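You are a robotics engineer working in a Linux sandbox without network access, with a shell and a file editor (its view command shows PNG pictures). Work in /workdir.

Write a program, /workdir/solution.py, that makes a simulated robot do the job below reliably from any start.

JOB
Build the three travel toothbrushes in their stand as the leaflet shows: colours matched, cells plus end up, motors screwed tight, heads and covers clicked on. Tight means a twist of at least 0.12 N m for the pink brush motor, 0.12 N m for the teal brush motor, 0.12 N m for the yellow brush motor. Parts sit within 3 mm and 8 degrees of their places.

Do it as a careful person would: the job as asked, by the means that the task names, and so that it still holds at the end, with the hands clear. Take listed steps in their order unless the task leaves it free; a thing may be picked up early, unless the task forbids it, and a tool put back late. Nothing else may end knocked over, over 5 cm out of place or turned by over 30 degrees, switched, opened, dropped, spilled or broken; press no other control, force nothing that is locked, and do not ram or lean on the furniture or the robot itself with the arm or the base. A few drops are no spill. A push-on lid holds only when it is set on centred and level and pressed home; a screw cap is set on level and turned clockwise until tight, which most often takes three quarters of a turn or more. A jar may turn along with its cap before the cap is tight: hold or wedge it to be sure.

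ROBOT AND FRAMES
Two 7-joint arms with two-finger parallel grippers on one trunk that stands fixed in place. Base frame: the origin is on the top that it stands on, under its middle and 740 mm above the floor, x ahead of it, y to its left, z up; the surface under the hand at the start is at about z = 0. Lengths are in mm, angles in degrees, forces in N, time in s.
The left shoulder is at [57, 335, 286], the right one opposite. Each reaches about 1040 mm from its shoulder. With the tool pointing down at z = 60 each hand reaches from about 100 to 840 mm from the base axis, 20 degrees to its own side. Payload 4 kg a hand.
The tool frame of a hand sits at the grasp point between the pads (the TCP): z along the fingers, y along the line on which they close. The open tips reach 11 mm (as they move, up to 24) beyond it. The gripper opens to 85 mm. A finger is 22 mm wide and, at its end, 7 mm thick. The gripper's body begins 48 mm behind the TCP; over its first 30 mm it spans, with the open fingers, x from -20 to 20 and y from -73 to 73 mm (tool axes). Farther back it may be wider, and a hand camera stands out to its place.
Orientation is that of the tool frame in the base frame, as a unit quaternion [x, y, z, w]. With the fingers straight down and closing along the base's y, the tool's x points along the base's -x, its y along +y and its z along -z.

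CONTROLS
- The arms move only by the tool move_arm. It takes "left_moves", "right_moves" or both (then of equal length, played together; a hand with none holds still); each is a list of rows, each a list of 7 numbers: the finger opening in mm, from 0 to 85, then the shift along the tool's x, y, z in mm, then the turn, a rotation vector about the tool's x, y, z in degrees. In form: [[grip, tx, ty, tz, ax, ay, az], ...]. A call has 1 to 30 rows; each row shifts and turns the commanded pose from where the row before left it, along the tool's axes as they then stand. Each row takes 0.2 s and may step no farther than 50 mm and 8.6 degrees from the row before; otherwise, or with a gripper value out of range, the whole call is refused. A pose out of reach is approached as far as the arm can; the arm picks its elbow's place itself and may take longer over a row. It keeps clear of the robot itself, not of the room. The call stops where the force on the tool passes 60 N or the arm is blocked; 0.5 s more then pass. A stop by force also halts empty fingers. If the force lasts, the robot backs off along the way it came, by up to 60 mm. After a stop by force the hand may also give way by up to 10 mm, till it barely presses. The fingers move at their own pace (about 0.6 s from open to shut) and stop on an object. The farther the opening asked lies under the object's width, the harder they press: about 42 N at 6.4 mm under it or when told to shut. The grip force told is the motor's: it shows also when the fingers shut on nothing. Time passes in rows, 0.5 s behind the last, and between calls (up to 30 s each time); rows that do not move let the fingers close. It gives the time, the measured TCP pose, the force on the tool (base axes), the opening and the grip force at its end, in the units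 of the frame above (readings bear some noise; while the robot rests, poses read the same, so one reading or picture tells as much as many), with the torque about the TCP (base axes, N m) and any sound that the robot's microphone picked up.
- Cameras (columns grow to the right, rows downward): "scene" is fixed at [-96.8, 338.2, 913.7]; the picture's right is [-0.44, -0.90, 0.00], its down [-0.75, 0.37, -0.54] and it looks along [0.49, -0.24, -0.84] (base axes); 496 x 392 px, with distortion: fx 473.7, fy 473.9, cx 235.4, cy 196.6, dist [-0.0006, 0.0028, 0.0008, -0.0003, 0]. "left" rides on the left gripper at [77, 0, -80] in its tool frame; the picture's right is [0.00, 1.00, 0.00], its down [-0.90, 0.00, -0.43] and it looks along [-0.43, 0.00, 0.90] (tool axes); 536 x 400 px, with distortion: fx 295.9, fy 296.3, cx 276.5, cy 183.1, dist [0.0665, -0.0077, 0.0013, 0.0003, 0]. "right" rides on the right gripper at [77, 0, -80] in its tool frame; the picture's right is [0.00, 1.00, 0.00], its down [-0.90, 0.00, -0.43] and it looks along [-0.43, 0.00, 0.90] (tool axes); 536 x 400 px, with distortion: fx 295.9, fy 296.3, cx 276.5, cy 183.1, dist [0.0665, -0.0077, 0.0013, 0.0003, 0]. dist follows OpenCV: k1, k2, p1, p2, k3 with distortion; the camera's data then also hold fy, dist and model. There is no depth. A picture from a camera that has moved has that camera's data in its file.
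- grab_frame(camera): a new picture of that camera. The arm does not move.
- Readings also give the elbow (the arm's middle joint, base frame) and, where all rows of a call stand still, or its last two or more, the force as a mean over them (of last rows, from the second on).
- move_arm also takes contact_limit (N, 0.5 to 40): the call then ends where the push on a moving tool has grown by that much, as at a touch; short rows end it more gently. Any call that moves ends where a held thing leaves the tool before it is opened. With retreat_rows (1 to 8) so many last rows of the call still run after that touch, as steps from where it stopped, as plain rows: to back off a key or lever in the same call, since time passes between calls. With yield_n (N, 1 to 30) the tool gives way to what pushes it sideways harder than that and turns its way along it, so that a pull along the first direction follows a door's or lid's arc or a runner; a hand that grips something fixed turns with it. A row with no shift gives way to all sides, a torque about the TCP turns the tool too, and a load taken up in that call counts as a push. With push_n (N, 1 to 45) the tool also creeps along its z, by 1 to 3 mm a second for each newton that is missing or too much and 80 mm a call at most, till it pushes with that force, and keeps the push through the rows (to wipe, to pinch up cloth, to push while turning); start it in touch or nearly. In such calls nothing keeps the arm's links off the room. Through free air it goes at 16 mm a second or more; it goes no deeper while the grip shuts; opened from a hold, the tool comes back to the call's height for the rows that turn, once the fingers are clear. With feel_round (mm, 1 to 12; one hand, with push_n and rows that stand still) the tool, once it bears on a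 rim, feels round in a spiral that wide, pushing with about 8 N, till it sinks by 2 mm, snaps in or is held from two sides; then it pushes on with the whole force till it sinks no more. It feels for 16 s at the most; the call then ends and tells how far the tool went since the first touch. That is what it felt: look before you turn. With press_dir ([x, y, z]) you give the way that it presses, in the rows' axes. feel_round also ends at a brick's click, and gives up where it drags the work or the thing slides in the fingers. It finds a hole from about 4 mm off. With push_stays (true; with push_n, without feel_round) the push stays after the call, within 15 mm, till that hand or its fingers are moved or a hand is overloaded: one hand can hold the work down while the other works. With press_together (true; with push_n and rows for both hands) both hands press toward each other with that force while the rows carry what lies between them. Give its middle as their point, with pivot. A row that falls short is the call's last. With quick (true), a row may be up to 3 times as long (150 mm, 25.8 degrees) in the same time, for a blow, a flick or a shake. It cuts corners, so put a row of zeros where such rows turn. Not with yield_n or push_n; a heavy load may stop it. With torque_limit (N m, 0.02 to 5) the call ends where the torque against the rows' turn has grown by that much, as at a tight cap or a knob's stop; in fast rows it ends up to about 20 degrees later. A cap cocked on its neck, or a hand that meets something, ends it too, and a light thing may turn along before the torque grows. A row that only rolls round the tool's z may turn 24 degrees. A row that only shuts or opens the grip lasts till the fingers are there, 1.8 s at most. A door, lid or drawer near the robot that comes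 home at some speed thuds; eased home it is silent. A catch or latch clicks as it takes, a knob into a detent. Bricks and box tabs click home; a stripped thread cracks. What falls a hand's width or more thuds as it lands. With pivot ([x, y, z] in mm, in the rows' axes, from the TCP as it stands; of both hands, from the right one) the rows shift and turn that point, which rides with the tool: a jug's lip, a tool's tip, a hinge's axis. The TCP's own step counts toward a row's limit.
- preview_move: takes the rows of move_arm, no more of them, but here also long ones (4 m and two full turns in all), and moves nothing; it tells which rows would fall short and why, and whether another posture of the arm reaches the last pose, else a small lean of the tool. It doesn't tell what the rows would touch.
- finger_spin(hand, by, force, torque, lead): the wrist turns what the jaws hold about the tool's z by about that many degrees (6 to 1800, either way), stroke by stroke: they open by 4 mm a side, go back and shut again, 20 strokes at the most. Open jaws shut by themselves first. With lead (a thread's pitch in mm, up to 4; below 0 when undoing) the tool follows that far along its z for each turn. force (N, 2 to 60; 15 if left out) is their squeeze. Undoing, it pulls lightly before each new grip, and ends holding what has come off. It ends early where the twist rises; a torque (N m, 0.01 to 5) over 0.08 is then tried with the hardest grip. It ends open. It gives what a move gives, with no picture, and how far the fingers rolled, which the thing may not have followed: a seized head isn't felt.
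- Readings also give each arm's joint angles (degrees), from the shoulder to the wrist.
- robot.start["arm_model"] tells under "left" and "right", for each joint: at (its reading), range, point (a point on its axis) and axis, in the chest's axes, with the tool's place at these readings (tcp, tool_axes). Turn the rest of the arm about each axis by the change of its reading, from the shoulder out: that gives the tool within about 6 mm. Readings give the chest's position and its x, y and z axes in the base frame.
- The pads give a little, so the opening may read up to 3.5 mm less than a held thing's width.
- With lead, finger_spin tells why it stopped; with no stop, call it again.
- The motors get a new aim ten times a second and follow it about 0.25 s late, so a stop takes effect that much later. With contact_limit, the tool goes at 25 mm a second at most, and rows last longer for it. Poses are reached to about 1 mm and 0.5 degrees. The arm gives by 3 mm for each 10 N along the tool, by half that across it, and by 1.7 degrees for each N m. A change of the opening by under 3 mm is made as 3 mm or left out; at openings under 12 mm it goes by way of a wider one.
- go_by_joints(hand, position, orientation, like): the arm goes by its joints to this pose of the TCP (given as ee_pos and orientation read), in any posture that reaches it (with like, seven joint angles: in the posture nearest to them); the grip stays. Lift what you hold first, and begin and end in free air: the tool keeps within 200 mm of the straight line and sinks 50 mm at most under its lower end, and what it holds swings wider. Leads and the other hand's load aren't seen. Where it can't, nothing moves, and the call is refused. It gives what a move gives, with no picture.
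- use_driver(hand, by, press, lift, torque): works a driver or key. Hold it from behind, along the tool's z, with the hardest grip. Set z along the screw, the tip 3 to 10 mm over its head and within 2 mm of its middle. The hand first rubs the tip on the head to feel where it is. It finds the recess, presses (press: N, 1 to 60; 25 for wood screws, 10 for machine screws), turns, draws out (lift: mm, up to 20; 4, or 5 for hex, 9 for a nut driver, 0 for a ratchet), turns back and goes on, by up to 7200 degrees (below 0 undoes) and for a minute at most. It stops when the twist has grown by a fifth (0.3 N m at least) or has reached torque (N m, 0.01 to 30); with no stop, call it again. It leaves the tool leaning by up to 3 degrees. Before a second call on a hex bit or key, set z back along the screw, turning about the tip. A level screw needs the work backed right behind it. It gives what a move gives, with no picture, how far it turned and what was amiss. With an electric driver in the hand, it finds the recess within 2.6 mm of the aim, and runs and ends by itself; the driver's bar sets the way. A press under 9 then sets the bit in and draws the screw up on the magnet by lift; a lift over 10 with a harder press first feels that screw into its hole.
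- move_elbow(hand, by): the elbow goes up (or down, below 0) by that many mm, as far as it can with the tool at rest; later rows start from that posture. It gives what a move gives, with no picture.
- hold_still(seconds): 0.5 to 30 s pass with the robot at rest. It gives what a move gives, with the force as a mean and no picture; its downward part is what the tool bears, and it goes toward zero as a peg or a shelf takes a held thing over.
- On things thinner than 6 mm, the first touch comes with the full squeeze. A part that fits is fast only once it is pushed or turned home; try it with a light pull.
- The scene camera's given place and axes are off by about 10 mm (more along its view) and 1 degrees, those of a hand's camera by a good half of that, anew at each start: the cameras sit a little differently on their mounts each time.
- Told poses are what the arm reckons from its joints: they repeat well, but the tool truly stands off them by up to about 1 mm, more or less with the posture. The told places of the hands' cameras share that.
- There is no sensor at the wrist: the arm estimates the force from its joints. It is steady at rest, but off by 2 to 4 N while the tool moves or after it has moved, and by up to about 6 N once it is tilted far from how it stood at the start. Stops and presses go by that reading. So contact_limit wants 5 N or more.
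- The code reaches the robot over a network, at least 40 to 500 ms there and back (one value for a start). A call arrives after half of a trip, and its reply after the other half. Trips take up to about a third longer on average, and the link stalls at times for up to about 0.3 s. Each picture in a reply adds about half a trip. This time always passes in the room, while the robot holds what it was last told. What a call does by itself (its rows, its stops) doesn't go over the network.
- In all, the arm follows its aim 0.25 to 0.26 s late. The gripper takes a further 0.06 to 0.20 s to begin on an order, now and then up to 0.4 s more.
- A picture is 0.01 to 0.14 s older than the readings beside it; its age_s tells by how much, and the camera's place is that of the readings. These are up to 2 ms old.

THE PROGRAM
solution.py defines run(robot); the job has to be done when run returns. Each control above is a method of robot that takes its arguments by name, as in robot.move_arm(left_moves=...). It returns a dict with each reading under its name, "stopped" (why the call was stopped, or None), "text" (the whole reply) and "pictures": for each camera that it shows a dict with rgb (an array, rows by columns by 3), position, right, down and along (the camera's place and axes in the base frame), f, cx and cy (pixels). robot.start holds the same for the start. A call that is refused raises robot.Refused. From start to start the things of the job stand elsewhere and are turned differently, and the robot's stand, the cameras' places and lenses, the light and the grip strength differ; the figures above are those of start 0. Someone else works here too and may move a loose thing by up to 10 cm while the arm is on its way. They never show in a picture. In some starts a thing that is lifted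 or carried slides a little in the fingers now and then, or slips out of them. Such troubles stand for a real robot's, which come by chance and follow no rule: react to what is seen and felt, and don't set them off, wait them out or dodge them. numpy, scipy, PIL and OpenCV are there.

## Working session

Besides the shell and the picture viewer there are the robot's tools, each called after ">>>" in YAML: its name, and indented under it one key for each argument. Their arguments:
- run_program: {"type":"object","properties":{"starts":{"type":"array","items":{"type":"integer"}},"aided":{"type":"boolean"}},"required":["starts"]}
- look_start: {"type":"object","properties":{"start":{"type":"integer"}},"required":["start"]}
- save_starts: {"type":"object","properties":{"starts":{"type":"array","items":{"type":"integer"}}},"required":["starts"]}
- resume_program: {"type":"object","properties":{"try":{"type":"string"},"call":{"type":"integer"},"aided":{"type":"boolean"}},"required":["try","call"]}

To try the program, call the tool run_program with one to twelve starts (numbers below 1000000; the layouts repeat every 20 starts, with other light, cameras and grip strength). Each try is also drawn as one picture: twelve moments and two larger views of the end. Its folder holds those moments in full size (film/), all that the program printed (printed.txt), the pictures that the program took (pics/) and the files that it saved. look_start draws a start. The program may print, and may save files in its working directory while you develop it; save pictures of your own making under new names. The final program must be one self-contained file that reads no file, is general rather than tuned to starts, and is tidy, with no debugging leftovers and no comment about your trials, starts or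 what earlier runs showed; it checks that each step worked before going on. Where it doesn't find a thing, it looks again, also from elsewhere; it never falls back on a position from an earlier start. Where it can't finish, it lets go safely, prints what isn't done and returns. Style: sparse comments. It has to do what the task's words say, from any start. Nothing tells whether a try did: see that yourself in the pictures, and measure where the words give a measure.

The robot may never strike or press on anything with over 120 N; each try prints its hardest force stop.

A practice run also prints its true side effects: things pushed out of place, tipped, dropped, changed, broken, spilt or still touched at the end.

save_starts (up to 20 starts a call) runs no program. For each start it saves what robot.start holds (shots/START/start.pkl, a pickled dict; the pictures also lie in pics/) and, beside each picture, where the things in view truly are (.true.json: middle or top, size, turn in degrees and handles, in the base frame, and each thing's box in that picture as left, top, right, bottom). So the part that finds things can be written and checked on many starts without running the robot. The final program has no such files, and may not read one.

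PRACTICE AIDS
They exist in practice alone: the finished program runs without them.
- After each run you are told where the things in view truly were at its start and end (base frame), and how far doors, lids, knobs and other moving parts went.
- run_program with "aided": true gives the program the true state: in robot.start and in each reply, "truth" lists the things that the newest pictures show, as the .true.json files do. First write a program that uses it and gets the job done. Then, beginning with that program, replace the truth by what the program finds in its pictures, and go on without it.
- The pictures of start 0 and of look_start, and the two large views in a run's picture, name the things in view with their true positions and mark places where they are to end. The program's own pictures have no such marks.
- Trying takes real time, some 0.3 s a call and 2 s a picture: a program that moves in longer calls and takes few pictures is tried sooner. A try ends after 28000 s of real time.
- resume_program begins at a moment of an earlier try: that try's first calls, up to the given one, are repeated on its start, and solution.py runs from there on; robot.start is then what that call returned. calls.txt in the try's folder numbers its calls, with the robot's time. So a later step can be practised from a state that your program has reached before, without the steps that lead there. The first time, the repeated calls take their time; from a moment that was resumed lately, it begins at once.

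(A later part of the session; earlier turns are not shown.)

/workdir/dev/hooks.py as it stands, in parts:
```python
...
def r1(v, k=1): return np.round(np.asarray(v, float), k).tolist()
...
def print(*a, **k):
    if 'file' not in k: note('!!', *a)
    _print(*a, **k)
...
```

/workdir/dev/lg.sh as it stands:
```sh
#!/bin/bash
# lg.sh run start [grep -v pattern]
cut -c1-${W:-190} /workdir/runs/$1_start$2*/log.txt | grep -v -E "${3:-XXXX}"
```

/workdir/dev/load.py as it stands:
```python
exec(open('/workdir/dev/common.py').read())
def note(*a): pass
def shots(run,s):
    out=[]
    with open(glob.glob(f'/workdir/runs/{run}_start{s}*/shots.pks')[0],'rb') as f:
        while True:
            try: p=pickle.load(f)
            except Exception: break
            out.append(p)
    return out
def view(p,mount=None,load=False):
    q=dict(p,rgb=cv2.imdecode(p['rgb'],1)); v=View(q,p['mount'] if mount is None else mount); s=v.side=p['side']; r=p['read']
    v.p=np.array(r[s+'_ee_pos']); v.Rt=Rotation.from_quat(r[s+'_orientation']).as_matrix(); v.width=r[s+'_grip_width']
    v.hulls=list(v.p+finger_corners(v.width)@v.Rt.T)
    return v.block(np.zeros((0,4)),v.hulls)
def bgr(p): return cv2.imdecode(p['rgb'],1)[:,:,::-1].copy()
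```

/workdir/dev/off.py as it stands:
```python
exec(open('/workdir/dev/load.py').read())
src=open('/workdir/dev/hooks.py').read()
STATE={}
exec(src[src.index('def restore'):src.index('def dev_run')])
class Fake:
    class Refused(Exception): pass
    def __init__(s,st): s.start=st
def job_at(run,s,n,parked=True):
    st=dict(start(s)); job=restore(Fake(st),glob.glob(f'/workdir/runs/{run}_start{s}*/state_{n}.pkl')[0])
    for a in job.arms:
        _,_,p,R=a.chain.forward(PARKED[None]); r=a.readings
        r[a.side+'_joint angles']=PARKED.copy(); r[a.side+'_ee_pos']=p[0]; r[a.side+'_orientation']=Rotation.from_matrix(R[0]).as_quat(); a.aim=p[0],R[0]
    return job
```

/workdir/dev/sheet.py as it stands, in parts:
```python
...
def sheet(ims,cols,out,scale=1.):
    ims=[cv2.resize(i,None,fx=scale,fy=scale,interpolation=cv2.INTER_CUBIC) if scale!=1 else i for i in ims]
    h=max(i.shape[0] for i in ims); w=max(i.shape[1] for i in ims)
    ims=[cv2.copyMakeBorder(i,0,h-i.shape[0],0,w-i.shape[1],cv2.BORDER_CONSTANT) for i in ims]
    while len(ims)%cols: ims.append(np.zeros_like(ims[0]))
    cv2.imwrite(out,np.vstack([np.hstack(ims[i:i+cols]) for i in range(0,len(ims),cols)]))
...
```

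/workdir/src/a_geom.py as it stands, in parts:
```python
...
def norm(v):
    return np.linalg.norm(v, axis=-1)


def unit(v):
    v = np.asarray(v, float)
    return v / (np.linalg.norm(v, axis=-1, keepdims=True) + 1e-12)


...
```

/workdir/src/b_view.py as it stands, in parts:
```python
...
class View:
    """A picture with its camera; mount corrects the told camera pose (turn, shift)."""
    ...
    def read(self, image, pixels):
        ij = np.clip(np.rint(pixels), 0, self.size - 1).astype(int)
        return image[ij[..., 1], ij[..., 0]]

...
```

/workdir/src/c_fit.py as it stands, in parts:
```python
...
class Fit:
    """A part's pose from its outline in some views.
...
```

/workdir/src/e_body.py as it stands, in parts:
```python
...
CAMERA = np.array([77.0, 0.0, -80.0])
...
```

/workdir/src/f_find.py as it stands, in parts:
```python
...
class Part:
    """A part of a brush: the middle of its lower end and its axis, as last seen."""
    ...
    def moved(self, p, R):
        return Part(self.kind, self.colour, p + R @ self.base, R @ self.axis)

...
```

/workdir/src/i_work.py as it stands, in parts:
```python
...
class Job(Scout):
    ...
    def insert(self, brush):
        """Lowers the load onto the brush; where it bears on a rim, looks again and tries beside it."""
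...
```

```bash
cd /workdir && cat > /tmp/t9.py <<'E'
import glob,re,ast
for d in sorted(glob.glob('/workdir/runs/02[34]_start*')):
    L=open(d+'/log.txt').read().split('\n'); out=[]; cur=None; last=None; strokes=0
    for l in L:
        if '== ' in l: cur=l.split('== ')[1]; last=None; strokes=0
        if 'stroke' in l: strokes+=1
        if cur and cur.startswith('motor') and 'TRUE [' in l:
            T={t[0]:t for t in ast.literal_eval(l.split('TRUE ')[1])}
            if 'handle' in T and 'motor' in T:
                rel=(T['handle'][4]-T['motor'][4])%360
                if last is not None and strokes: out.append((round((rel-last+180)%360-180),strokes,T['motor'][2]))
                last=rel
    print(d[-12:],out)
E
python3 /tmp/t9.py
```

```text
s/023_start0 [(-149, 1, 55.0), (-147, 2, 54.0), (-148, 3, 52.0), (87, 4, 52.0), (-1, 5, 52.0), (1, 6, 52.0), (1, 7, 52.0), (131, 1, 55.0), (-146, 2, 54.0), (-146, 3, 53.0), (164, 4, 52.0)]
s/023_start1 [(98, 1, 55.0), (101, 2, 55.0), (-149, 3, 54.0)]
s/023_start2 [(-149, 1, 55.0), (-149, 2, 54.0), (-148, 3, 52.0), (87, 4, 52.0), (-146, 1, 55.0), (-147, 2, 54.0), (-145, 3, 52.0), (78, 4, 52.0)]
s/023_start3 [(-147, 1, 55.0), (-145, 2, 54.0), (-148, 3, 52.0), (82, 4, 52.0), (2, 5, 52.0), (1, 6, 52.0), (1, 7, 52.0), (0, 8, 52.0)]
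s/023_start4 [(-147, 1, 55.0), (-149, 2, 54.0), (-148, 3, 52.0), (86, 4, 52.0), (-146, 1, 55.0), (-146, 2, 54.0), (-147, 3, 52.0), (80, 4, 52.0), (1, 5, 52.0), (0, 6, 52.0), (1, 7, 52.0), (0, 8, 52.0), (1, 9, 52.0), (0, 10, 52.0)]
s/023_start5 [(-150, 1, 55.0), (-146, 2, 54.0), (-148, 3, 52.0), (84, 4, 52.0), (-146, 1, 55.0), (-145, 2, 54.0), (-146, 3, 52.0), (78, 4, 52.0), (101, 1, 55.0), (-148, 2, 54.0), (-146, 3, 53.0), (-163, 4, 52.0), (1, 5, 52.0)]
s/023_start6 []
s/023_start8 []
/024_start10 []
/024_start11 [(2, 6, 52.0), (3, 6, 52.0)]
/024_start12 [(3, 6, 52.0), (8, 6, 52.0)]
/024_start13 [(4, 6, 52.0), (1, 6, 52.0)]
/024_start14 [(7, 6, 52.0), (6, 6, 52.0)]
/024_start15 []
s/024_start3 [(4, 6, 52.0), (5, 6, 52.0)]
s/024_start9 [(2, 6, 52.0), (4, 6, 52.0)]
```

```bash
cd /workdir && cut -c1-150 runs/013_start0/printed.txt | sed -n 17,140p; tail -40 runs/013_start0/solution.py
```

```text
[379.9] slack p [450.5, 149.7, 425.9] F [0.0, -0.2, -2.7] M [0.11, -0.04, -0.09] w 25.2 gf 41.8 
(48.0, 176.0, 128.0)
0 1 0 (50.0, 178.0, 128.0) Lz -0.1 Rz -0.73 LF [0.4, 0.0, -2.1] []
0 1 1 (53.0, -180.0, 127.0) Lz -0.08 Rz -0.6 LF [0.5, 0.0, -1.8] []
0 1 2 (55.0, -178.0, 127.0) Lz -0.08 Rz -0.5 LF [0.6, 0.0, -1.5] []
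0 1 3 (56.0, -176.0, 128.0) Lz -0.03 Rz -0.85 LF [0.6, -0.5, -2.6] []
0 1 4 (58.0, -174.0, 128.0) Lz -0.06 Rz -0.58 LF [0.6, -0.3, -1.3] []
0 1 5 (60.0, -172.0, 128.0) Lz 0.07 Rz -0.58 LF [1.9, -0.7, -2.0] []
0 1 6 (62.0, -170.0, 128.0) Lz 0.02 Rz -0.71 LF [1.5, -0.6, -1.6] []
0 1 7 (64.0, -168.0, 128.0) Lz 0.11 Rz -0.78 LF [1.9, -0.9, -2.3] []
0 1 8 (66.0, -166.0, 128.0) Lz 0.06 Rz -0.75 LF [1.7, -0.5, -2.1] []
0 1 9 (68.0, -164.0, 128.0) Lz 0.07 Rz -0.61 LF [0.6, -0.3, -2.2] []
0 1 10 (70.0, -162.0, 128.0) Lz 0.21 Rz -0.72 LF [0.7, -0.3, -2.3] []
0 1 11 (71.0, -161.0, 128.0) Lz 0.26 Rz -0.76 LF [0.9, 0.0, -1.8] []
0 1 12 (71.0, -161.0, 128.0) Lz 0.17 Rz -0.6 LF [1.0, 0.1, -2.0] []
0 1 13 (71.0, -161.0, 128.0) Lz 0.21 Rz -0.51 LF [0.8, -0.3, -1.3] []
0 1 14 (71.0, -161.0, 128.0) Lz 0.17 Rz -0.57 LF [-0.6, -0.4, -2.0] []
0 1 15 (71.0, -161.0, 128.0) Lz 0.05 Rz -0.53 LF [-0.3, 0.3, -3.7] []
0 -1 0 (70.0, -163.0, 127.0) Lz -0.29 Rz -0.27 LF [0.2, -0.2, -3.8] []
0 -1 1 (68.0, -165.0, 127.0) Lz -0.13 Rz -0.31 LF [-0.4, -0.2, -3.4] []
0 -1 2 (66.0, -167.0, 127.0) Lz -0.11 Rz -0.21 LF [0.3, -1.1, -3.2] []
0 -1 3 (64.0, -169.0, 127.0) Lz -0.01 Rz -0.28 LF [-0.4, -0.5, -2.9] []
0 -1 4 (61.0, -171.0, 128.0) Lz -0.09 Rz -0.28 LF [0.6, -0.5, -2.0] []
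0 -1 5 (59.0, -173.0, 128.0) Lz 0.01 Rz -0.44 LF [-0.1, -0.6, -1.6] []
0 -1 6 (57.0, -175.0, 128.0) Lz 0.02 Rz -0.64 LF [0.5, -1.1, -1.8] []
0 -1 7 (55.0, -177.0, 128.0) Lz 0.1 Rz -0.4 LF [0.0, -1.1, -2.1] []
0 -1 8 (53.0, -179.0, 128.0) Lz 0.05 Rz -0.59 LF [-0.3, -1.1, -2.0] []
0 -1 9 (51.0, 179.0, 128.0) Lz -0.02 Rz -0.58 LF [-0.4, -0.7, -1.7] []
0 -1 10 (49.0, 177.0, 128.0) Lz 0.0 Rz -0.65 LF [-0.3, -0.4, -1.9] []
0 -1 11 (47.0, 175.0, 128.0) Lz -0.04 Rz -0.7 LF [0.6, -0.2, -2.0] []
0 -1 12 (45.0, 173.0, 128.0) Lz 0.03 Rz -0.66 LF [0.4, -0.5, -1.7] []
0 -1 13 (43.0, 171.0, 128.0) Lz -0.06 Rz -0.56 LF [0.6, -0.4, -1.9] []
0 -1 14 (41.0, 169.0, 128.0) Lz -0.06 Rz -0.55 LF [1.0, 0.0, -2.0] []
0 -1 15 (39.0, 167.0, 128.0) Lz -0.04 Rz -0.7 LF [0.7, -0.4, -2.1] []
1 1 0 (41.0, 169.0, 128.0) Lz -0.06 Rz -0.58 LF [1.4, 0.1, -2.5] []
1 1 1 (43.0, 171.0, 128.0) Lz -0.01 Rz -0.6 LF [0.6, 0.0, -2.4] []
1 1 2 (45.0, 173.0, 128.0) Lz 0.01 Rz -0.55 LF [1.1, 0.1, -2.3] []
1 1 3 (47.0, 175.0, 128.0) Lz 0.06 Rz -0.72 LF [1.1, -0.6, -2.5] []
1 1 4 (49.0, 177.0, 128.0) Lz 0.0 Rz -0.59 LF [1.4, -0.4, -2.7] []
1 1 5 (51.0, 179.0, 128.0) Lz 0.04 Rz -0.58 LF [1.8, 0.3, -2.7] []
1 1 6 (53.0, -179.0, 128.0) Lz 0.02 Rz -0.5 LF [1.7, 0.5, -2.3] []
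1 1 7 (55.0, -177.0, 128.0) Lz 0.05 Rz -0.72 LF [2.3, 0.2, -2.9] []
1 1 8 (57.0, -175.0, 128.0) Lz 0.02 Rz -0.41 LF [2.4, 0.5, -3.1] []
1 1 9 (58.0, -174.0, 128.0) Lz 0.04 Rz -0.57 LF [2.2, 0.4, -3.2] []
1 1 10 (61.0, -171.0, 128.0) Lz 0.07 Rz -0.33 LF [2.2, 0.7, -2.9] []
1 1 11 (62.0, -170.0, 128.0) Lz 0.21 Rz -0.4 LF [1.9, 1.5, -3.0] []
1 1 12 (64.0, -168.0, 128.0) Lz 0.11 Rz -0.62 LF [3.0, 1.1, -4.1] []
1 1 13 (66.0, -166.0, 128.0) Lz 0.22 Rz -0.54 LF [3.2, 1.0, -3.9] []
1 1 14 (67.0, -165.0, 128.0) Lz 0.2 Rz -0.65 LF [2.7, 1.7, -3.7] []
1 1 15 (69.0, -163.0, 128.0) Lz 0.31 Rz -0.6 LF [2.9, 1.9, -3.0] []
1 1 16 (71.0, -161.0, 128.0) Lz 0.26 Rz -0.68 LF [2.4, 2.1, -3.1] []
1 1 17 (73.0, -159.0, 128.0) Lz 0.32 Rz -0.85 LF [3.0, 0.9, -3.8] []
1 1 18 (74.0, -158.0, 128.0) Lz 0.37 Rz -0.66 LF [3.2, 0.8, -4.2] []
1 -1 0 (74.0, -159.0, 127.0) Lz -0.28 Rz -0.19 LF [2.4, 0.3, -2.8] []
1 -1 1 (72.0, -161.0, 127.0) Lz -0.32 Rz -0.09 LF [2.4, -0.7, -2.9] []
1 -1 2 (70.0, -163.0, 127.0) Lz -0.24 Rz -0.46 LF [1.6, 0.0, -3.0] []
1 -1 3 (68.0, -165.0, 127.0) Lz -0.19 Rz -0.31 LF [2.0, -0.7, -3.1] []
1 -1 4 (66.0, -167.0, 127.0) Lz -0.12 Rz -0.38 LF [2.1, -1.1, -3.3] []
1 -1 5 (63.0, -169.0, 128.0) Lz -0.01 Rz -0.28 LF [1.2, -1.1, -3.0] []
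1 -1 6 (61.0, -171.0, 128.0) Lz -0.04 Rz -0.52 LF [1.6, -1.6, -2.5] []
1 -1 7 (59.0, -173.0, 128.0) Lz 0.02 Rz -0.57 LF [1.8, -1.0, -3.1] []
1 -1 8 (57.0, -175.0, 128.0) Lz 0.04 Rz -0.5 LF [1.8, -0.6, -3.1] []
1 -1 9 (55.0, -177.0, 128.0) Lz 0.07 Rz -0.52 LF [1.3, -0.1, -2.5] []
1 -1 10 (53.0, -179.0, 128.0) Lz 0.06 Rz -0.36 LF [2.0, -0.1, -2.6] []
1 -1 11 (51.0, 179.0, 128.0) Lz 0.08 Rz -0.72 LF [1.6, 0.0, -1.7] []
1 -1 12 (49.0, 177.0, 128.0) Lz 0.06 Rz -0.61 LF [2.3, -0.3, -2.7] []
1 -1 13 (47.0, 175.0, 128.0) Lz 0.07 Rz -0.84 LF [1.2, -0.2, -3.1] []
1 -1 14 (45.0, 173.0, 128.0) Lz 0.09 Rz -0.57 LF [1.8, -0.1, -3.5] []
1 -1 15 (43.0, 171.0, 128.0) Lz 0.09 Rz -0.57 LF [1.5, 0.2, -2.7] []
1 -1 16 (41.0, 169.0, 128.0) Lz 0.03 Rz -0.66 LF [0.8, 0.4, -3.0] []
1 -1 17 (39.0, 167.0, 128.0) Lz 0.02 Rz -0.64 LF [0.4, 0.4, -2.2] []
1 -1 18 (37.0, 165.0, 128.0) Lz 0.0 Rz -0.66 LF [0.5, 0.4, -2.0] []
2 1 0 (39.0, 167.0, 128.0) Lz 0.01 Rz -0.56 LF [0.9, 0.6, -1.9] []
2 1 1 (41.0, 169.0, 128.0) Lz 0.02 Rz -0.55 LF [1.3, 0.6, -2.1] []
2 1 2 (43.0, 171.0, 128.0) Lz 0.05 Rz -0.7 LF [1.2, 0.4, -2.9] []
2 1 3 (45.0, 173.0, 128.0) Lz 0.07 Rz -0.69 LF [1.2, 0.4, -2.8] []
2 1 4 (47.0, 175.0, 128.0) Lz 0.05 Rz -0.37 LF [1.0, 0.7, -2.4] []
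2 1 5 (49.0, 177.0, 128.0) Lz 0.03 Rz -0.45 LF [1.3, 0.9, -4.0] []
2 1 6 (51.0, 179.0, 128.0) Lz 0.03 Rz -0.51 LF [1.2, 0.8, -3.2] []
2 1 7 (53.0, -179.0, 128.0) Lz 0.11 Rz -0.48 LF [1.3, 0.3, -3.1] []
2 1 8 (55.0, -177.0, 128.0) Lz 0.04 Rz -0.54 LF [1.3, 0.6, -3.5] []
2 1 9 (57.0, -175.0, 128.0) Lz 0.06 Rz -0.57 LF [1.1, 0.4, -2.9] []
2 1 10 (59.0, -173.0, 128.0) Lz 0.04 Rz -0.35 LF [1.3, 0.6, -3.2] []
2 1 11 (61.0, -171.0, 128.0) Lz 0.01 Rz -0.5 LF [1.4, 0.8, -3.0] []
2 1 12 (63.0, -169.0, 128.0) Lz 0.07 Rz -0.61 LF [1.3, 0.6, -2.6] []
2 1 13 (65.0, -167.0, 128.0) Lz 0.11 Rz -0.7 LF [1.3, 0.7, -2.9] []
2 1 14 (66.0, -166.0, 128.0) Lz 0.11 Rz -0.67 LF [1.4, 0.7, -2.3] []
2 1 15 (68.0, -164.0, 128.0) Lz 0.25 Rz -0.77 LF [1.8, 0.6, -1.4] []
2 1 16 (70.0, -162.0, 128.0) Lz 0.25 Rz -0.51 LF [1.5, 1.0, -2.1] []
2 1 17 (72.0, -160.0, 128.0) Lz 0.35 Rz -0.71 LF [1.2, 1.3, -1.9] []
2 1 18 (74.0, -158.0, 128.0) Lz 0.35 Rz -0.62 LF [1.6, 1.5, -1.3] []
2 1 19 (75.0, -156.0, 129.0) Lz 0.39 Rz -0.47 LF [1.7, 1.3, -2.7] []
2 1 20 (76.0, -155.0, 129.0) Lz 0.4 Rz -0.8 LF [1.6, 1.4, -1.9] []
2 1 21 (77.0, -153.0, 130.0) Lz 0.43 Rz -0.67 LF [1.5, 0.4, -2.0] []
2 -1 0 (77.0, -154.0, 129.0) Lz -0.13 Rz 0.06 LF [1.5, 0.6, -2.3] []
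2 -1 1 (75.0, -156.0, 129.0) Lz -0.32 Rz 0.27 LF [0.8, 0.9, -2.2] []
2 -1 2 (73.0, -158.0, 129.0) Lz -0.26 Rz -0.03 LF [0.8, -0.4, -1.6] []
2 -1 3 (71.0, -160.0, 129.0) Lz -0.26 Rz -0.03 LF [0.7, 0.0, -1.4] []
2 -1 4 (69.0, -162.0, 129.0) Lz -0.26 Rz -0.04 LF [1.1, 0.6, -2.2] []
2 -1 5 (67.0, -164.0, 129.0) Lz -0.2 Rz -0.09 LF [0.5, 0.1, -2.7] []
2 -1 6 (65.0, -166.0, 129.0) Lz -0.1 Rz -0.19 LF [1.1, -0.6, -2.0] []
2 -1 7 (63.0, -168.0, 129.0) Lz -0.01 Rz -0.22 LF [0.1, -0.7, -2.0] []
2 -1 8 (61.0, -170.0, 129.0) Lz -0.01 Rz -0.19 LF [0.8, -0.7, -2.1] []
2 -1 9 (59.0, -172.0, 129.0) Lz 0.05 Rz -0.52 LF [0.7, -0.8, -2.2] []
2 -1 10 (56.0, -175.0, 129.0) Lz 0.03 Rz -0.43 LF [0.1, -0.1, -1.8] []
2 -1 11 (54.0, -177.0, 129.0) Lz 0.08 Rz -0.63 LF [0.0, -0.6, -2.2] []
2 -1 12 (53.0, -178.0, 129.0) Lz 0.01 Rz -0.66 LF [-0.3, -0.6, -1.6] []
2 -1 13 (51.0, 180.0, 129.0) Lz 0.01 Rz -0.54 LF [0.4, -0.8, -2.6] []
2 -1 14 (49.0, 178.0, 129.0) Lz 0.02 Rz -0.73 LF [0.5, -1.0, -1.8] []
2 -1 15 (47.0, 176.0, 129.0) Lz -0.01 Rz -0.61 LF [0.1, -0.7, -2.1] []
2 -1 16 (45.0, 174.0, 129.0) Lz 0.0 Rz -0.95 LF [0.7, -0.7, -1.9] []
2 -1 17 (43.0, 172.0, 129.0) Lz 0.0 Rz -0.65 LF [0.4, -0.3, -1.7] []
2 -1 18 (41.0, 170.0, 129.0) Lz 0.05 Rz -0.74 LF [0.0, -0.4, -1.6] []
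2 -1 19 (39.0, 168.0, 129.0) Lz 0.0 Rz -0.83 LF [-0.2, -0.4, -1.9] []
2 -1 20 (36.0, 165.0, 129.0) Lz -0.07 Rz -0.85 LF [-0.7, -0.4, -0.8] []
2 -1 21 (35.0, 164.0, 129.0) Lz -0.08 Rz -0.76 LF [-0.5, -0.5, -0.6] []
        return View(o['pictures'][s.side],s.mount)
    def tell(s,*names):
        for t in s.truth if isinstance(s.truth,list) else s.truth['things']:
            if any(n in t['name'] for n in names): print('   truth',t['name'],t['centre'],t['yaw'],t['tilt'])
ST=(10,10,.01,0,0,0); LY=(10,10,.01,0,0,10)
def two_looks(A,shape,col,b,z,yaws):
    vs=[]
    for y in yaws:
        A.go(at(b,z),hand_frame(y),tag=None,extra=3); vs.append(A.look())
    for v in vs:
        f=Fit([v],shape,col,b,UP,ST); print('   one',r1(f.base,2),round(f.match,2))
    f=Fit(vs,shape,col,b,UP,(10,10,3,0,0,0)); print('   fit',shape,r1(f.base,2),round(f.match,2)); return f.base
def yaws(A,col='pink'):
    A.look(); T={t['name']:t for t in (A.truth if isinstance(A.truth,list) else A.truth['things'])}
    h,m=T.get(col+' brush handle'),T.get(col+' brush motor'); st=T.get('stone toothbrush stand')
    print('      handle',h and h['yaw'],'motor',m and (m['yaw'],m['centre'],m['tilt']),'rel',h and m and (h['yaw']-m['yaw'])%360,'tool',round(bearing(-A.R[:,0]),1),'stand',st and (st['centre'],st['yaw']))
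def best(robot,side,p,R,q0):
    ch=Chain(robot.start,side); q,_=ch.postures(p[None],R[None],np.arange(-90,91,10.))
    pts=ch.forward(q)[0]; cost=norm(q-q0)+3*np.maximum(0,-330-pts[:,3,1])+3*np.maximum(0,25-ch.slack(q))
    k=cost.argmin(); print('best',r1(q[k]),r1(pts[k,3])); return [float(v) for v in q[k]]
def rel(A):
    A.look(); T={t['name']:t for t in (A.truth if isinstance(A.truth,list) else A.truth['things'])}
    h,m=T.get('pink brush handle'),T.get('pink brush motor'); return (h['yaw']-m['yaw'])%360,h['yaw'],m['yaw']
def run(robot):
    A=Arm(robot,'left'); A.grip=0.; B=Arm(robot,'right')
    print('arm_model' in robot.start)
    if 'arm_model' not in robot.start: robot.start['arm_model']=pickle.load(open('/workdir/shots/0/start.pkl','rb'))['arm_model']
    hh=np.array([368.6,77.2,4]); yaws(A)
    A.jaws(36); A.cp,A.cR=A.p,A.R; A.go(at(A.p,140))
    A.gbj(at(hh,140),hand_frame(140),like=[25,30,-20,110,20,45,-10]); A.go(at(hh,100),extra=2); A.jaws(0)
    A.go(at(hh,200),step=20); P=np.array([450,150,426.]); A.gbj(P,hand_frame(140)); yaws(A)
    G=at(P,426-96+20); R=hand_frame(90,-0.0); R=np.column_stack([UP,[1,0,0],[0,1,0]])
    B.gbj(G-[0,70,0],R,like=best(robot,'right',G-[0,70,0],R,np.array(B.last['right_joint angles'])))
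    B.go(G-[0,8,0],step=15,extra=2); B.look(); B.jaws(0); A.still(); print(rel(A))
    A.play([[0,0,0,0,0,0,4]]*11,'slack'); print(rel(A))
    for cycle in range(3):
        for way,n in ((1,16+3*cycle),(-1,16+3*cycle)):
            for k in range(n):
                o=robot.move_arm(right_moves=[[0,0,0,0,2.0*way,0,0]],pivot=[0,0,8])
                print(cycle,way,k,rel(A),'Lz',o['left_moment'][2],'Rz',o['right_moment'][2],'LF',o['left_contact_force'],[x for x in o['text'].split('\n') if 'sound' in x or 'stopp' in x])
```

```bash
cd /workdir && cat > /tmp/t10.py <<'E'
exec(open('/workdir/dev/off.py').read())
for s in (3,9,10,11,12,13,14,15):
    P=shots('024',s); ref=None
    for p in P:
        if p['load'] and p['stack'][0] in('pick','check_load') :
            v=View(dict(p,rgb=cv2.imdecode(p['rgb'],1)),p['mount']); r=p['read']; sd=p['side']
            pp=np.array(r[sd+'_ee_pos']); R=Rotation.from_quat(r[sd+'_orientation']).as_matrix()
            held=Part(*p['load']).moved(pp,R)
            fit=Fit([v], held.shape, held.colour, held.base, held.axis, (3, 0.3, 3, 0.3, 5, 0.3), frame=R)
            sight=unit(Part(*p['load']).middle-CAMERA)
            if p['stack'][0]=='pick': ref=fit; continue
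            a=norm(np.cross(fit.moved[:3],sight)); d=fit.moved-ref.moved; b=norm(np.cross(d[:3],sight))
            c=held.base+held.shape.length/2*held.axis
            t=min((t for t in p['truth'] if held.kind in t['name']),key=lambda t:norm(c-t['centre']),default=None)
            if a>1.5 or b>1.3 or abs(fit.moved[4])>4 or abs(d[4])>4 or min(ref.match,fit.match)<0.5: print(s,p['n'],held.name,'abs',r1(fit.moved[[0,2,4]]),round(a,1),'rel',r1(d[[0,2,4]]),round(b,1),'match',round(ref.match,2),round(fit.match,2),'true',t and r1((t['centre']-c)@R))
E
python3 /tmp/t10.py
```

```text
3 112 teal handle abs [-0.6, 0.7, 0.6] 0.3 rel [0.7, -0.3, 0.4] 0.4 match 0.6 0.47 true [0.4, 0.1, -0.2]
3 155 pink handle abs [-0.2, 0.7, 0.7] 0.3 rel [0.2, 1.0, 1.0] 0.8 match 0.48 0.39 true [0.4, 0.2, -1.0]
3 197 yellow handle abs [-0.9, 0.0, 0.6] 0.9 rel [-0.7, 0.6, 1.2] 0.3 match 0.44 0.38 true [0.5, 0.2, -1.5]
3 923 pink head abs [0.8, 1.3, -3.9] 1.5 rel [1.2, -4.2, 4.9] 1.8 match 0.73 0.72 true [0.0, -0.4, 0.2]
3 970 yellow head abs [1.7, -0.0, -4.6] 1.3 rel [-2.6, -7.1, -3.5] 6.6 match 0.3 0.53 true [-60.9, -37.1, 37.3]
9 111 teal handle abs [-0.7, 0.2, 0.1] 0.4 rel [-0.7, 0.9, 1.3] 0.3 match 0.43 0.6 true [0.9, -0.1, -0.2]
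9 151 pink handle abs [-0.2, -0.4, 0.1] 0.6 rel [0.5, -0.5, 0.1] 0.1 match 0.55 0.48 true [0.6, 0.1, -0.5]
9 195 yellow handle abs [-0.4, 0.2, 0.4] 0.2 rel [0.4, 0.0, 0.4] 0.3 match 0.52 0.41 true [0.4, -0.6, -0.4]
9 216 yellow handle abs [-0.1, 0.1, -0.9] 0.0 rel [0.7, -0.2, -1.0] 0.5 match 0.52 0.49 true [-0.1, -0.7, -0.9]
9 352 cell abs [1.3, -4.2, -4.3] 1.2 rel [-0.2, -0.2, -0.4] 0.3 match 0.72 0.72 true [-0.8, -0.5, 0.1]
9 539 teal motor abs [-2.3, 2.2, 4.2] 0.6 rel [-0.3, -0.0, 2.5] 0.3 match 0.66 0.7 true [-0.8, 0.8, 0.3]
9 896 teal head abs [0.8, -1.2, 2.1] 0.2 rel [0.1, -0.5, 0.7] 0.2 match 0.44 0.79 true [0.3, -0.5, 1.1]
9 947 pink head abs [0.5, 1.3, -2.2] 1.2 rel [1.1, -3.4, 3.5] 1.4 match 0.39 0.51 true [-0.3, -0.6, 1.5]
9 995 yellow head abs [-1.7, 3.8, -3.1] 1.1 rel [-0.3, 3.8, -1.6] 2.1 match 0.1 0.37 true [-21.7, -61.0, 44.2]
10 114 teal handle abs [0.1, 0.6, 0.6] 0.5 rel [0.5, -0.0, 0.5] 0.4 match 0.63 0.48 true [0.6, 0.0, -0.9]
10 156 yellow handle abs [-0.2, 0.5, 0.3] 0.2 rel [0.7, -0.0, 0.3] 0.5 match 0.54 0.46 true [0.6, 0.9, -1.4]
10 200 pink handle abs [-0.5, 0.5, 0.4] 0.2 rel [0.4, 0.0, 0.3] 0.5 match 0.47 0.42 true [0.6, -0.1, 0.0]
10 293 cell abs [4.0, 4.0, 1.7] 5.5 rel [3.0, 6.6, 4.0] 6.1 match 0.72 0.73 true [2.5, 0.1, 9.7]
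11 115 teal handle abs [-0.8, 0.6, 0.4] 0.3 rel [-0.3, 0.4, 0.5] 0.1 match 0.47 0.51 true [0.1, 0.4, -1.2]
11 157 yellow handle abs [-0.2, -0.2, 0.1] 0.5 rel [-0.5, 0.9, 1.4] 0.4 match 0.42 0.38 true [-0.4, -0.3, -0.5]
11 199 pink handle abs [-0.7, 0.2, 0.1] 0.7 rel [0.6, -0.8, -0.0] 0.4 match 0.44 0.46 true [-0.1, -0.3, -1.5]
11 718 yellow motor abs [-2.1, 3.1, 1.4] 0.3 rel [-0.5, 0.5, 0.7] 0.5 match 0.6 0.44 true [-17.3, 35.1, 70.6]
11 939 teal head abs [-0.1, 0.5, 0.3] 0.4 rel [-2.2, 3.5, -1.2] 0.8 match 0.33 0.69 true [-1.0, 0.2, 0.4]
11 985 yellow head abs [0.5, -0.6, 1.3] 0.0 rel [-2.6, 3.8, -2.1] 0.4 match 0.36 0.46 true [67.9, -32.7, 18.5]
11 1034 pink head abs [0.6, 2.1, -1.0] 1.8 rel [1.0, 0.6, -0.9] 1.2 match 0.49 0.61 true [2.1, -0.8, 0.5]
12 151 yellow handle abs [-0.7, 0.7, 0.1] 0.3 rel [-0.1, -0.1, 0.0] 0.4 match 0.5 0.46 true [-0.1, -0.3, -0.8]
12 194 pink handle abs [1.3, -1.7, -1.6] 0.6 rel [1.8, -2.3, -1.7] 0.6 match 0.56 0.5 true [0.3, 0.2, -1.2]
12 766 pink motor abs [-0.6, 2.5, 4.1] 1.1 rel [-0.3, 0.5, 2.2] 0.1 match 0.62 0.5 true [0.1, 0.3, 0.6]
12 871 teal head abs [1.0, -1.2, 1.3] 0.2 rel [0.6, -0.4, -0.1] 0.2 match 0.43 0.72 true [0.7, -0.1, -0.5]
12 915 yellow head abs [1.1, -0.1, 0.5] 0.8 rel [0.5, -0.7, -0.6] 0.1 match 0.42 0.71 true [-47.2, -34.2, 50.9]
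12 967 pink head abs [1.0, -2.8, 2.6] 1.0 rel [1.5, -5.2, 4.9] 2.2 match 0.59 0.7 true [-0.3, -0.6, -1.3]
13 153 yellow handle abs [-0.6, 1.4, 0.8] 0.4 rel [0.4, 0.4, 0.8] 0.6 match 0.52 0.4 true [0.4, -0.4, -0.4]
13 195 pink handle abs [-0.2, 0.6, 0.8] 0.2 rel [0.1, 0.5, 0.9] 0.4 match 0.58 0.47 true [0.2, 0.2, -0.6]
13 435 cell abs [0.1, -1.6, -4.5] 0.9 rel [-0.9, 1.6, 2.5] 0.2 match 0.77 0.75 true [0.2, -0.6, -0.9]
13 635 teal motor abs [-2.3, 2.1, 5.1] 0.6 rel [-0.5, 0.3, 3.5] 0.3 match 0.65 0.68 true [-0.8, 0.2, -0.5]
13 771 yellow motor abs [-1.8, 2.1, 4.6] 0.5 rel [0.1, -0.3, 2.9] 0.3 match 0.64 0.69 true [11.6, -55.4, 53.8]
13 883 pink motor abs [0.4, -1.6, -1.2] 0.8 rel [-0.1, -0.9, -0.4] 0.6 match 0.62 0.44 true [0.5, -0.7, -0.2]
13 1052 yellow head abs [0.2, 1.7, -3.1] 1.2 rel [0.0, -0.6, -1.3] 0.4 match 0.26 0.49 true [67.1, -24.8, 37.4]
13 1245 teal cover abs [-0.5, 0.8, 0.8] 0.0 rel [-0.2, -0.7, 3.0] 0.6 match 0.59 0.46 true [0.3, 0.5, -0.3]
13 1407 pink cover abs [-0.4, 0.3, -1.6] 0.2 rel [1.0, -1.7, -4.1] 0.1 match 0.82 0.87 true [-0.1, 0.2, 0.3]
14 157 yellow handle abs [-1.1, 0.4, 0.1] 0.7 rel [-0.7, 0.2, 0.1] 0.5 match 0.52 0.48 true [-0.2, -0.1, -1.3]
14 204 pink handle abs [-0.9, -0.1, 0.1] 0.8 rel [0.1, -0.4, -0.0] 0.2 match 0.47 0.37 true [0.0, 0.3, -1.4]
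14 811 teal head abs [0.2, 0.2, 0.2] 0.4 rel [-0.4, 0.3, -0.9] 0.2 match 0.47 0.58 true [-0.2, 0.3, -0.4]
14 863 yellow head abs [0.4, 2.0, -3.2] 1.6 rel [0.2, -0.7, 0.5] 0.4 match 0.34 0.62 true [-58.6, -38.1, 37.5]
15 152 yellow handle abs [-0.9, 0.3, 0.0] 0.7 rel [0.2, -0.7, -0.0] 0.3 match 0.53 0.46 true [-0.4, -0.2, -1.0]
15 323 cell abs [2.0, -4.0, -4.2] 0.4 rel [0.1, 0.2, 0.1] 0.4 match 0.76 0.79 true [0.4, 0.0, -0.4]
```

>>> save_starts:
  starts: [27,47]

```text
shots/27: start.pkl, pics/000_scene.true.json, pics/000_right.true.json, pics/000_left.true.json
shots/47: start.pkl, pics/000_scene.true.json, pics/000_right.true.json, pics/000_left.true.json
```

```bash
cd /workdir && ls shots; W=200 dev/lg.sh 024 11 | grep -A14 "== cover teal" | head -30; cat dev/sheet.py; cat runs/020_start7/printed.txt | head -30
```

```text
0
1
10
11
12
13
14
15
16
17
18
19
2
27
3
4
47
5
6
7
8
9
[1887|100|1053] == cover teal brush
[1887|100|1053]   plan teal cover left 20.5 False
[1890|103|1054] !! teal brush, cover: the left arm finds no clear way
[1890|103|1054] 
[1907|103|1065]    measure teal brush [434.8, 26.4, 176.6] [-0.2, 0.4] 0.94 374
[1907|103|1065]    gauge cover 88.5 0.11 168
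[1907|103|1065]    TRUE [('handle', [-0.5, 0.5], 4.0, 0, 103.0), ('cell', [-1.5, 0.5], 8.0, 0, 54.0), ('ring', [-1.4, 0.4], 48.0, 0, -123.0), ('motor', [-0.2, 0.2], 52.0, 0, -46.0), ('head', [-0.0, -0
[1907|103|1065]   plan teal cover left 20.5 False
[1909|105|1066] !! teal brush, cover: the left arm finds no clear way
[1909|105|1066] 
[1921|106|1074]    measure teal brush [434.8, 26.4, 176.7] [-0.2, 0.4] 0.95 374
[1921|106|1074]    gauge cover 87.6 0.15 169
[1921|106|1074]    TRUE [('handle', [-0.4, 0.5], 4.0, 0, 103.0), ('cell', [-1.4, 0.5], 8.0, 0, 54.0), ('ring', [-1.4, 0.4], 48.0, 0, -123.0), ('motor', [-0.2, 0.2], 52.0, 0, -46.0), ('head', [-0.0, -0
[1921|106|1074]   plan teal cover left 20.4 False
[1922|108|1075] !! teal brush, cover: the left arm finds no clear way
import sys,cv2,glob,numpy as np
def sheet(ims,cols,out,scale=1.):
    ims=[cv2.resize(i,None,fx=scale,fy=scale,interpolation=cv2.INTER_CUBIC) if scale!=1 else i for i in ims]
    h=max(i.shape[0] for i in ims); w=max(i.shape[1] for i in ims)
    ims=[cv2.copyMakeBorder(i,0,h-i.shape[0],0,w-i.shape[1],cv2.BORDER_CONSTANT) for i in ims]
    while len(ims)%cols: ims.append(np.zeros_like(ims[0]))
    cv2.imwrite(out,np.vstack([np.hstack(ims[i:i+cols]) for i in range(0,len(ims),cols)]))
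if __name__=='__main__':
    run=sys.argv[1]; a,b=int(sys.argv[2]),int(sys.argv[3]); cols=int(sys.argv[4]); sc=float(sys.argv[5])
    crop=[int(v) for v in sys.argv[6:10]]
    fs=[f for f in sorted(glob.glob(f'runs/{run}*/pics/*.png')) if a<=int(f.split('/')[-1].split('_')[0])<=b]
    ims=[]
    for f in fs:
        i=cv2.imread(f)
        if crop and 'scene' not in f: i=i[crop[1]:crop[3],crop[0]:crop[2]]
        i=cv2.resize(i,None,fx=sc,fy=sc,interpolation=cv2.INTER_CUBIC if sc>=1 else cv2.INTER_AREA)
        cv2.putText(i,f.split('/')[-1][:-4],(3,15),0,.5,(0,0,255),1); ims.append(i)
    print(len(ims)); sheet(ims,cols,'view/a.png')
[1.4] go err [0.1, -0.5, 0.8] p [436.6, 324.6, 420.8] F [0.0, 0.3, -1.3] M [-0.04, -0.01, 0.13] w 85.1 gf 0.1 
[3.5] go err [-0.4, -0.1, 0.8] p [441.2, -126.8, 420.8] F [0.6, 0.3, -0.5] M [-0.12, 0.01, -0.13] w 85.1 gf 0.0 
[8.5] gbj [27.9, 5.8, -1.1, 81.5, 9.5, 80.9, 140.7] p [450.5, 169.4, 419.9] F [-0.3, -0.7, 1.0] M [0.06, 0.02, 0.14] w 85.1 gf 0.0 
[13.2] gbj [22.5, 15.2, 0.2, 67.9, 0.1, 97.0, 67.9] p [450.3, 169.5, 420.4] F [0.8, -1.0, -0.8] M [0.34, 0.17, 0.03] w 85.1 gf 0.0 
[18.8] gbj [23.6, 15.0, 2.3, 68.1, -0.8, 96.9, -21.4] p [449.7, 170.0, 420.0] F [0.7, -0.8, 0.2] M [0.12, 0.14, 0.07] w 85.1 gf 0.1 
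[23.8] gbj [22.9, 15.0, 1.1, 68.3, -0.3, 96.7, -101.7] p [449.9, 170.1, 419.7] F [-0.9, -0.4, -1.4] M [0.05, -0.01, -0.02] w 85.1 gf 0.1 
[26.0] gbj [31.8, -11.3, -1.7, 95.6, -0.3, 95.8, -103.7] p [249.3, 200.1, 420.2] F [1.2, -1.6, -0.4] M [0.33, 0.3, 0.13] w 85.1 gf 0.2 
[30.6] gbj [35.1, -11.1, 0.6, 95.6, 0.2, 95.8, -34.6] p [250.0, 199.4, 419.7] F [0.5, -0.6, -0.4] M [0.07, 0.31, 0.12] w 85.1 gf 0.1 
[35.6] gbj [35.4, -11.4, 0.9, 95.7, 0.2, 95.6, 45.6] p [249.8, 199.6, 419.9] F [-0.5, 0.0, -0.7] M [-0.03, 0.03, 0.03] w 85.1 gf 0.1 
[40.7] gbj [34.6, -11.3, 0.2, 95.7, 0.2, 95.6, 125.8] p [249.8, 199.7, 419.6] F [0.5, -0.9, 0.0] M [0.2, 0.06, 0.16] w 85.1 gf 0.0 
[43.8] gbj [17.6, 2.2, 13.6, 72.5, -0.8, 105.4, 85.6] p [380.4, 300.8, 479.8] F [0.1, -1.3, -0.8] M [0.22, 0.09, 0.09] w 85.1 gf 0.1 
[46.2] gbj [22.8, 4.0, -2.3, 83.7, 4.1, 77.8, 164.5] p [449.7, -170.0, 420.0] F [0.3, 1.1, -0.9] M [-0.2, 0.03, -0.02] w 85.1 gf 0.1 
[61.1] gbj [22.6, 15.0, 0.8, 68.1, -0.3, 96.9, -111.7] p [450.0, -169.9, 420.5] F [-0.9, -0.6, -0.7] M [0.21, -0.27, 0.05] w 85.1 gf 0.0 
[66.7] gbj [20.5, 15.1, -2.3, 68.1, 0.5, 96.7, -22.9] p [450.0, -170.3, 419.8] F [-0.9, -0.4, -1.4] M [0.06, -0.12, 0.08] w 85.1 gf 0.0 
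[71.7] gbj [21.1, 15.1, -1.4, 68.1, 0.3, 96.8, 57.5] p [450.0, -170.0, 419.9] F [0.6, -0.4, -2.1] M [0.13, 0.13, -0.03] w 85.1 gf 0.0 
[73.9] gbj [33.0, -11.4, -0.8, 95.7, -0.2, 95.7, 36.2] p [249.2, -199.6, 420.1] F [0.5, 1.0, -0.9] M [-0.04, 0.19, -0.09] w 85.1 gf 0.0 
[78.5] gbj [30.3, -11.3, -2.6, 95.6, -0.6, 95.6, -32.9] p [250.4, -199.7, 420.0] F [0.0, 0.8, -0.1] M [-0.16, -0.04, -0.1] w 85.1 gf 0.1 
[83.5] gbj [30.9, -11.2, -2.2, 95.6, -0.5, 95.7, -113.3] p [250.1, -199.7, 420.0] F [0.0, 0.1, -0.4] M [-0.1, -0.06, 0.09] w 85.1 gf 0.0 
[98.6] gbj [35.8, -11.4, 1.1, 95.8, 0.4, 95.5, 165.0] p [250.2, -199.5, 419.6] F [0.2, 0.9, -1.4] M [-0.12, -0.08, -0.09] w 85.1 gf 0.1 
[112.7] gbj [6.8, 2.3, 2.1, 72.3, -0.3, 105.2, -94.5] p [379.8, -300.2, 479.6] F [-0.6, 0.2, -1.4] M [0.04, -0.12, -0.03] w 85.1 gf 0.1 
```

```bash
cd /workdir && python3 - <<'E'
import sys,cv2; sys.path.insert(0,'dev')
from sheet import sheet
sheet([cv2.imread(f'shots/{s}/pics/000_{c}.png') for s in (7,27,47) for c in ('scene','right')],2,'view/a.png')
import json
for s in (7,27):
    seen={}
    for c in ['scene','left','right']:
        for t in json.load(open(f'/workdir/shots/{s}/pics/000_{c}.true.json'))['things']: seen[(t['name'],tuple(t['centre']))]=t
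    for t in seen.values(): print(s,t['name'],t['centre'],t.get('size'),t.get('yaw'),t.get('tilt'))
E
ls runs/020_start7/pics | wc -l
```

```text
7 stone toothbrush stand [412.0, 9.0, 12.0] [216.0, 60.0, 24.0] -175.0 0
7 pink brush handle [347.0, 85.0, 29.0] [25.0, 25.0, 58.0] 172.0 0
7 battery cell [845.0, -69.0, 25.0] [14.0, 14.0, 50.0] -177.0 0
7 black seal ring [726.0, 49.0, 18.0] [27.0, 27.0, 4.0] 179.0 36
7 teal brush handle [486.0, 181.0, 29.0] [25.0, 25.0, 58.0] 57.0 0
7 battery cell [675.0, -83.0, 7.0] [14.0, 14.0, 50.0] -104.0 90
7 black seal ring [666.0, 42.0, 19.0] [27.0, 27.0, 4.0] -176.0 4
7 black seal ring [608.0, 38.0, 19.0] [27.0, 27.0, 4.0] -175.0 4
7 pink brush motor [288.0, 213.0, 13.0] [26.0, 26.0, 63.0] -179.0 90
7 pink brush head [162.0, 58.0, 42.0] [12.0, 13.0, 68.0] -178.0 0
7 pink brush cover [9.0, 119.0, 13.0] [26.0, 26.0, 84.0] -163.0 90
7 teal brush motor [464.0, 103.0, 13.0] [26.0, 26.0, 63.0] -1.0 90
7 teal brush head [104.0, 56.0, 42.0] [12.0, 13.0, 68.0] -178.0 0
7 yellow brush motor [307.0, 149.0, 13.0] [26.0, 26.0, 63.0] -165.0 90
7 yellow brush head [220.0, 60.0, 42.0] [12.0, 13.0, 68.0] -178.0 0
7 yellow brush cover [60.0, 216.0, 13.0] [26.0, 26.0, 84.0] -147.0 90
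27 stone toothbrush stand [412.0, 9.0, 12.0] [216.0, 60.0, 24.0] -175.0 0
27 pink brush handle [347.0, 85.0, 29.0] [25.0, 25.0, 58.0] 172.0 0
27 battery cell [845.0, -69.0, 25.0] [14.0, 14.0, 50.0] -177.0 0
27 black seal ring [726.0, 49.0, 18.0] [27.0, 27.0, 4.0] 179.0 36
27 teal brush handle [486.0, 181.0, 29.0] [25.0, 25.0, 58.0] 57.0 0
27 battery cell [675.0, -83.0, 7.0] [14.0, 14.0, 50.0] -104.0 90
27 black seal ring [666.0, 42.0, 19.0] [27.0, 27.0, 4.0] -176.0 4
27 black seal ring [608.0, 38.0, 19.0] [27.0, 27.0, 4.0] -175.0 4
27 pink brush motor [288.0, 213.0, 13.0] [26.0, 26.0, 63.0] -179.0 90
27 pink brush head [162.0, 58.0, 42.0] [12.0, 13.0, 68.0] -178.0 0
27 pink brush cover [9.0, 119.0, 13.0] [26.0, 26.0, 84.0] -163.0 90
27 teal brush motor [464.0, 103.0, 13.0] [26.0, 26.0, 63.0] -1.0 90
27 teal brush head [104.0, 56.0, 42.0] [12.0, 13.0, 68.0] -178.0 0
27 yellow brush motor [307.0, 149.0, 13.0] [26.0, 26.0, 63.0] -165.0 90
27 yellow brush head [220.0, 60.0, 42.0] [12.0, 13.0, 68.0] -178.0 0
27 yellow brush cover [60.0, 216.0, 13.0] [26.0, 26.0, 84.0] -147.0 90
38
```

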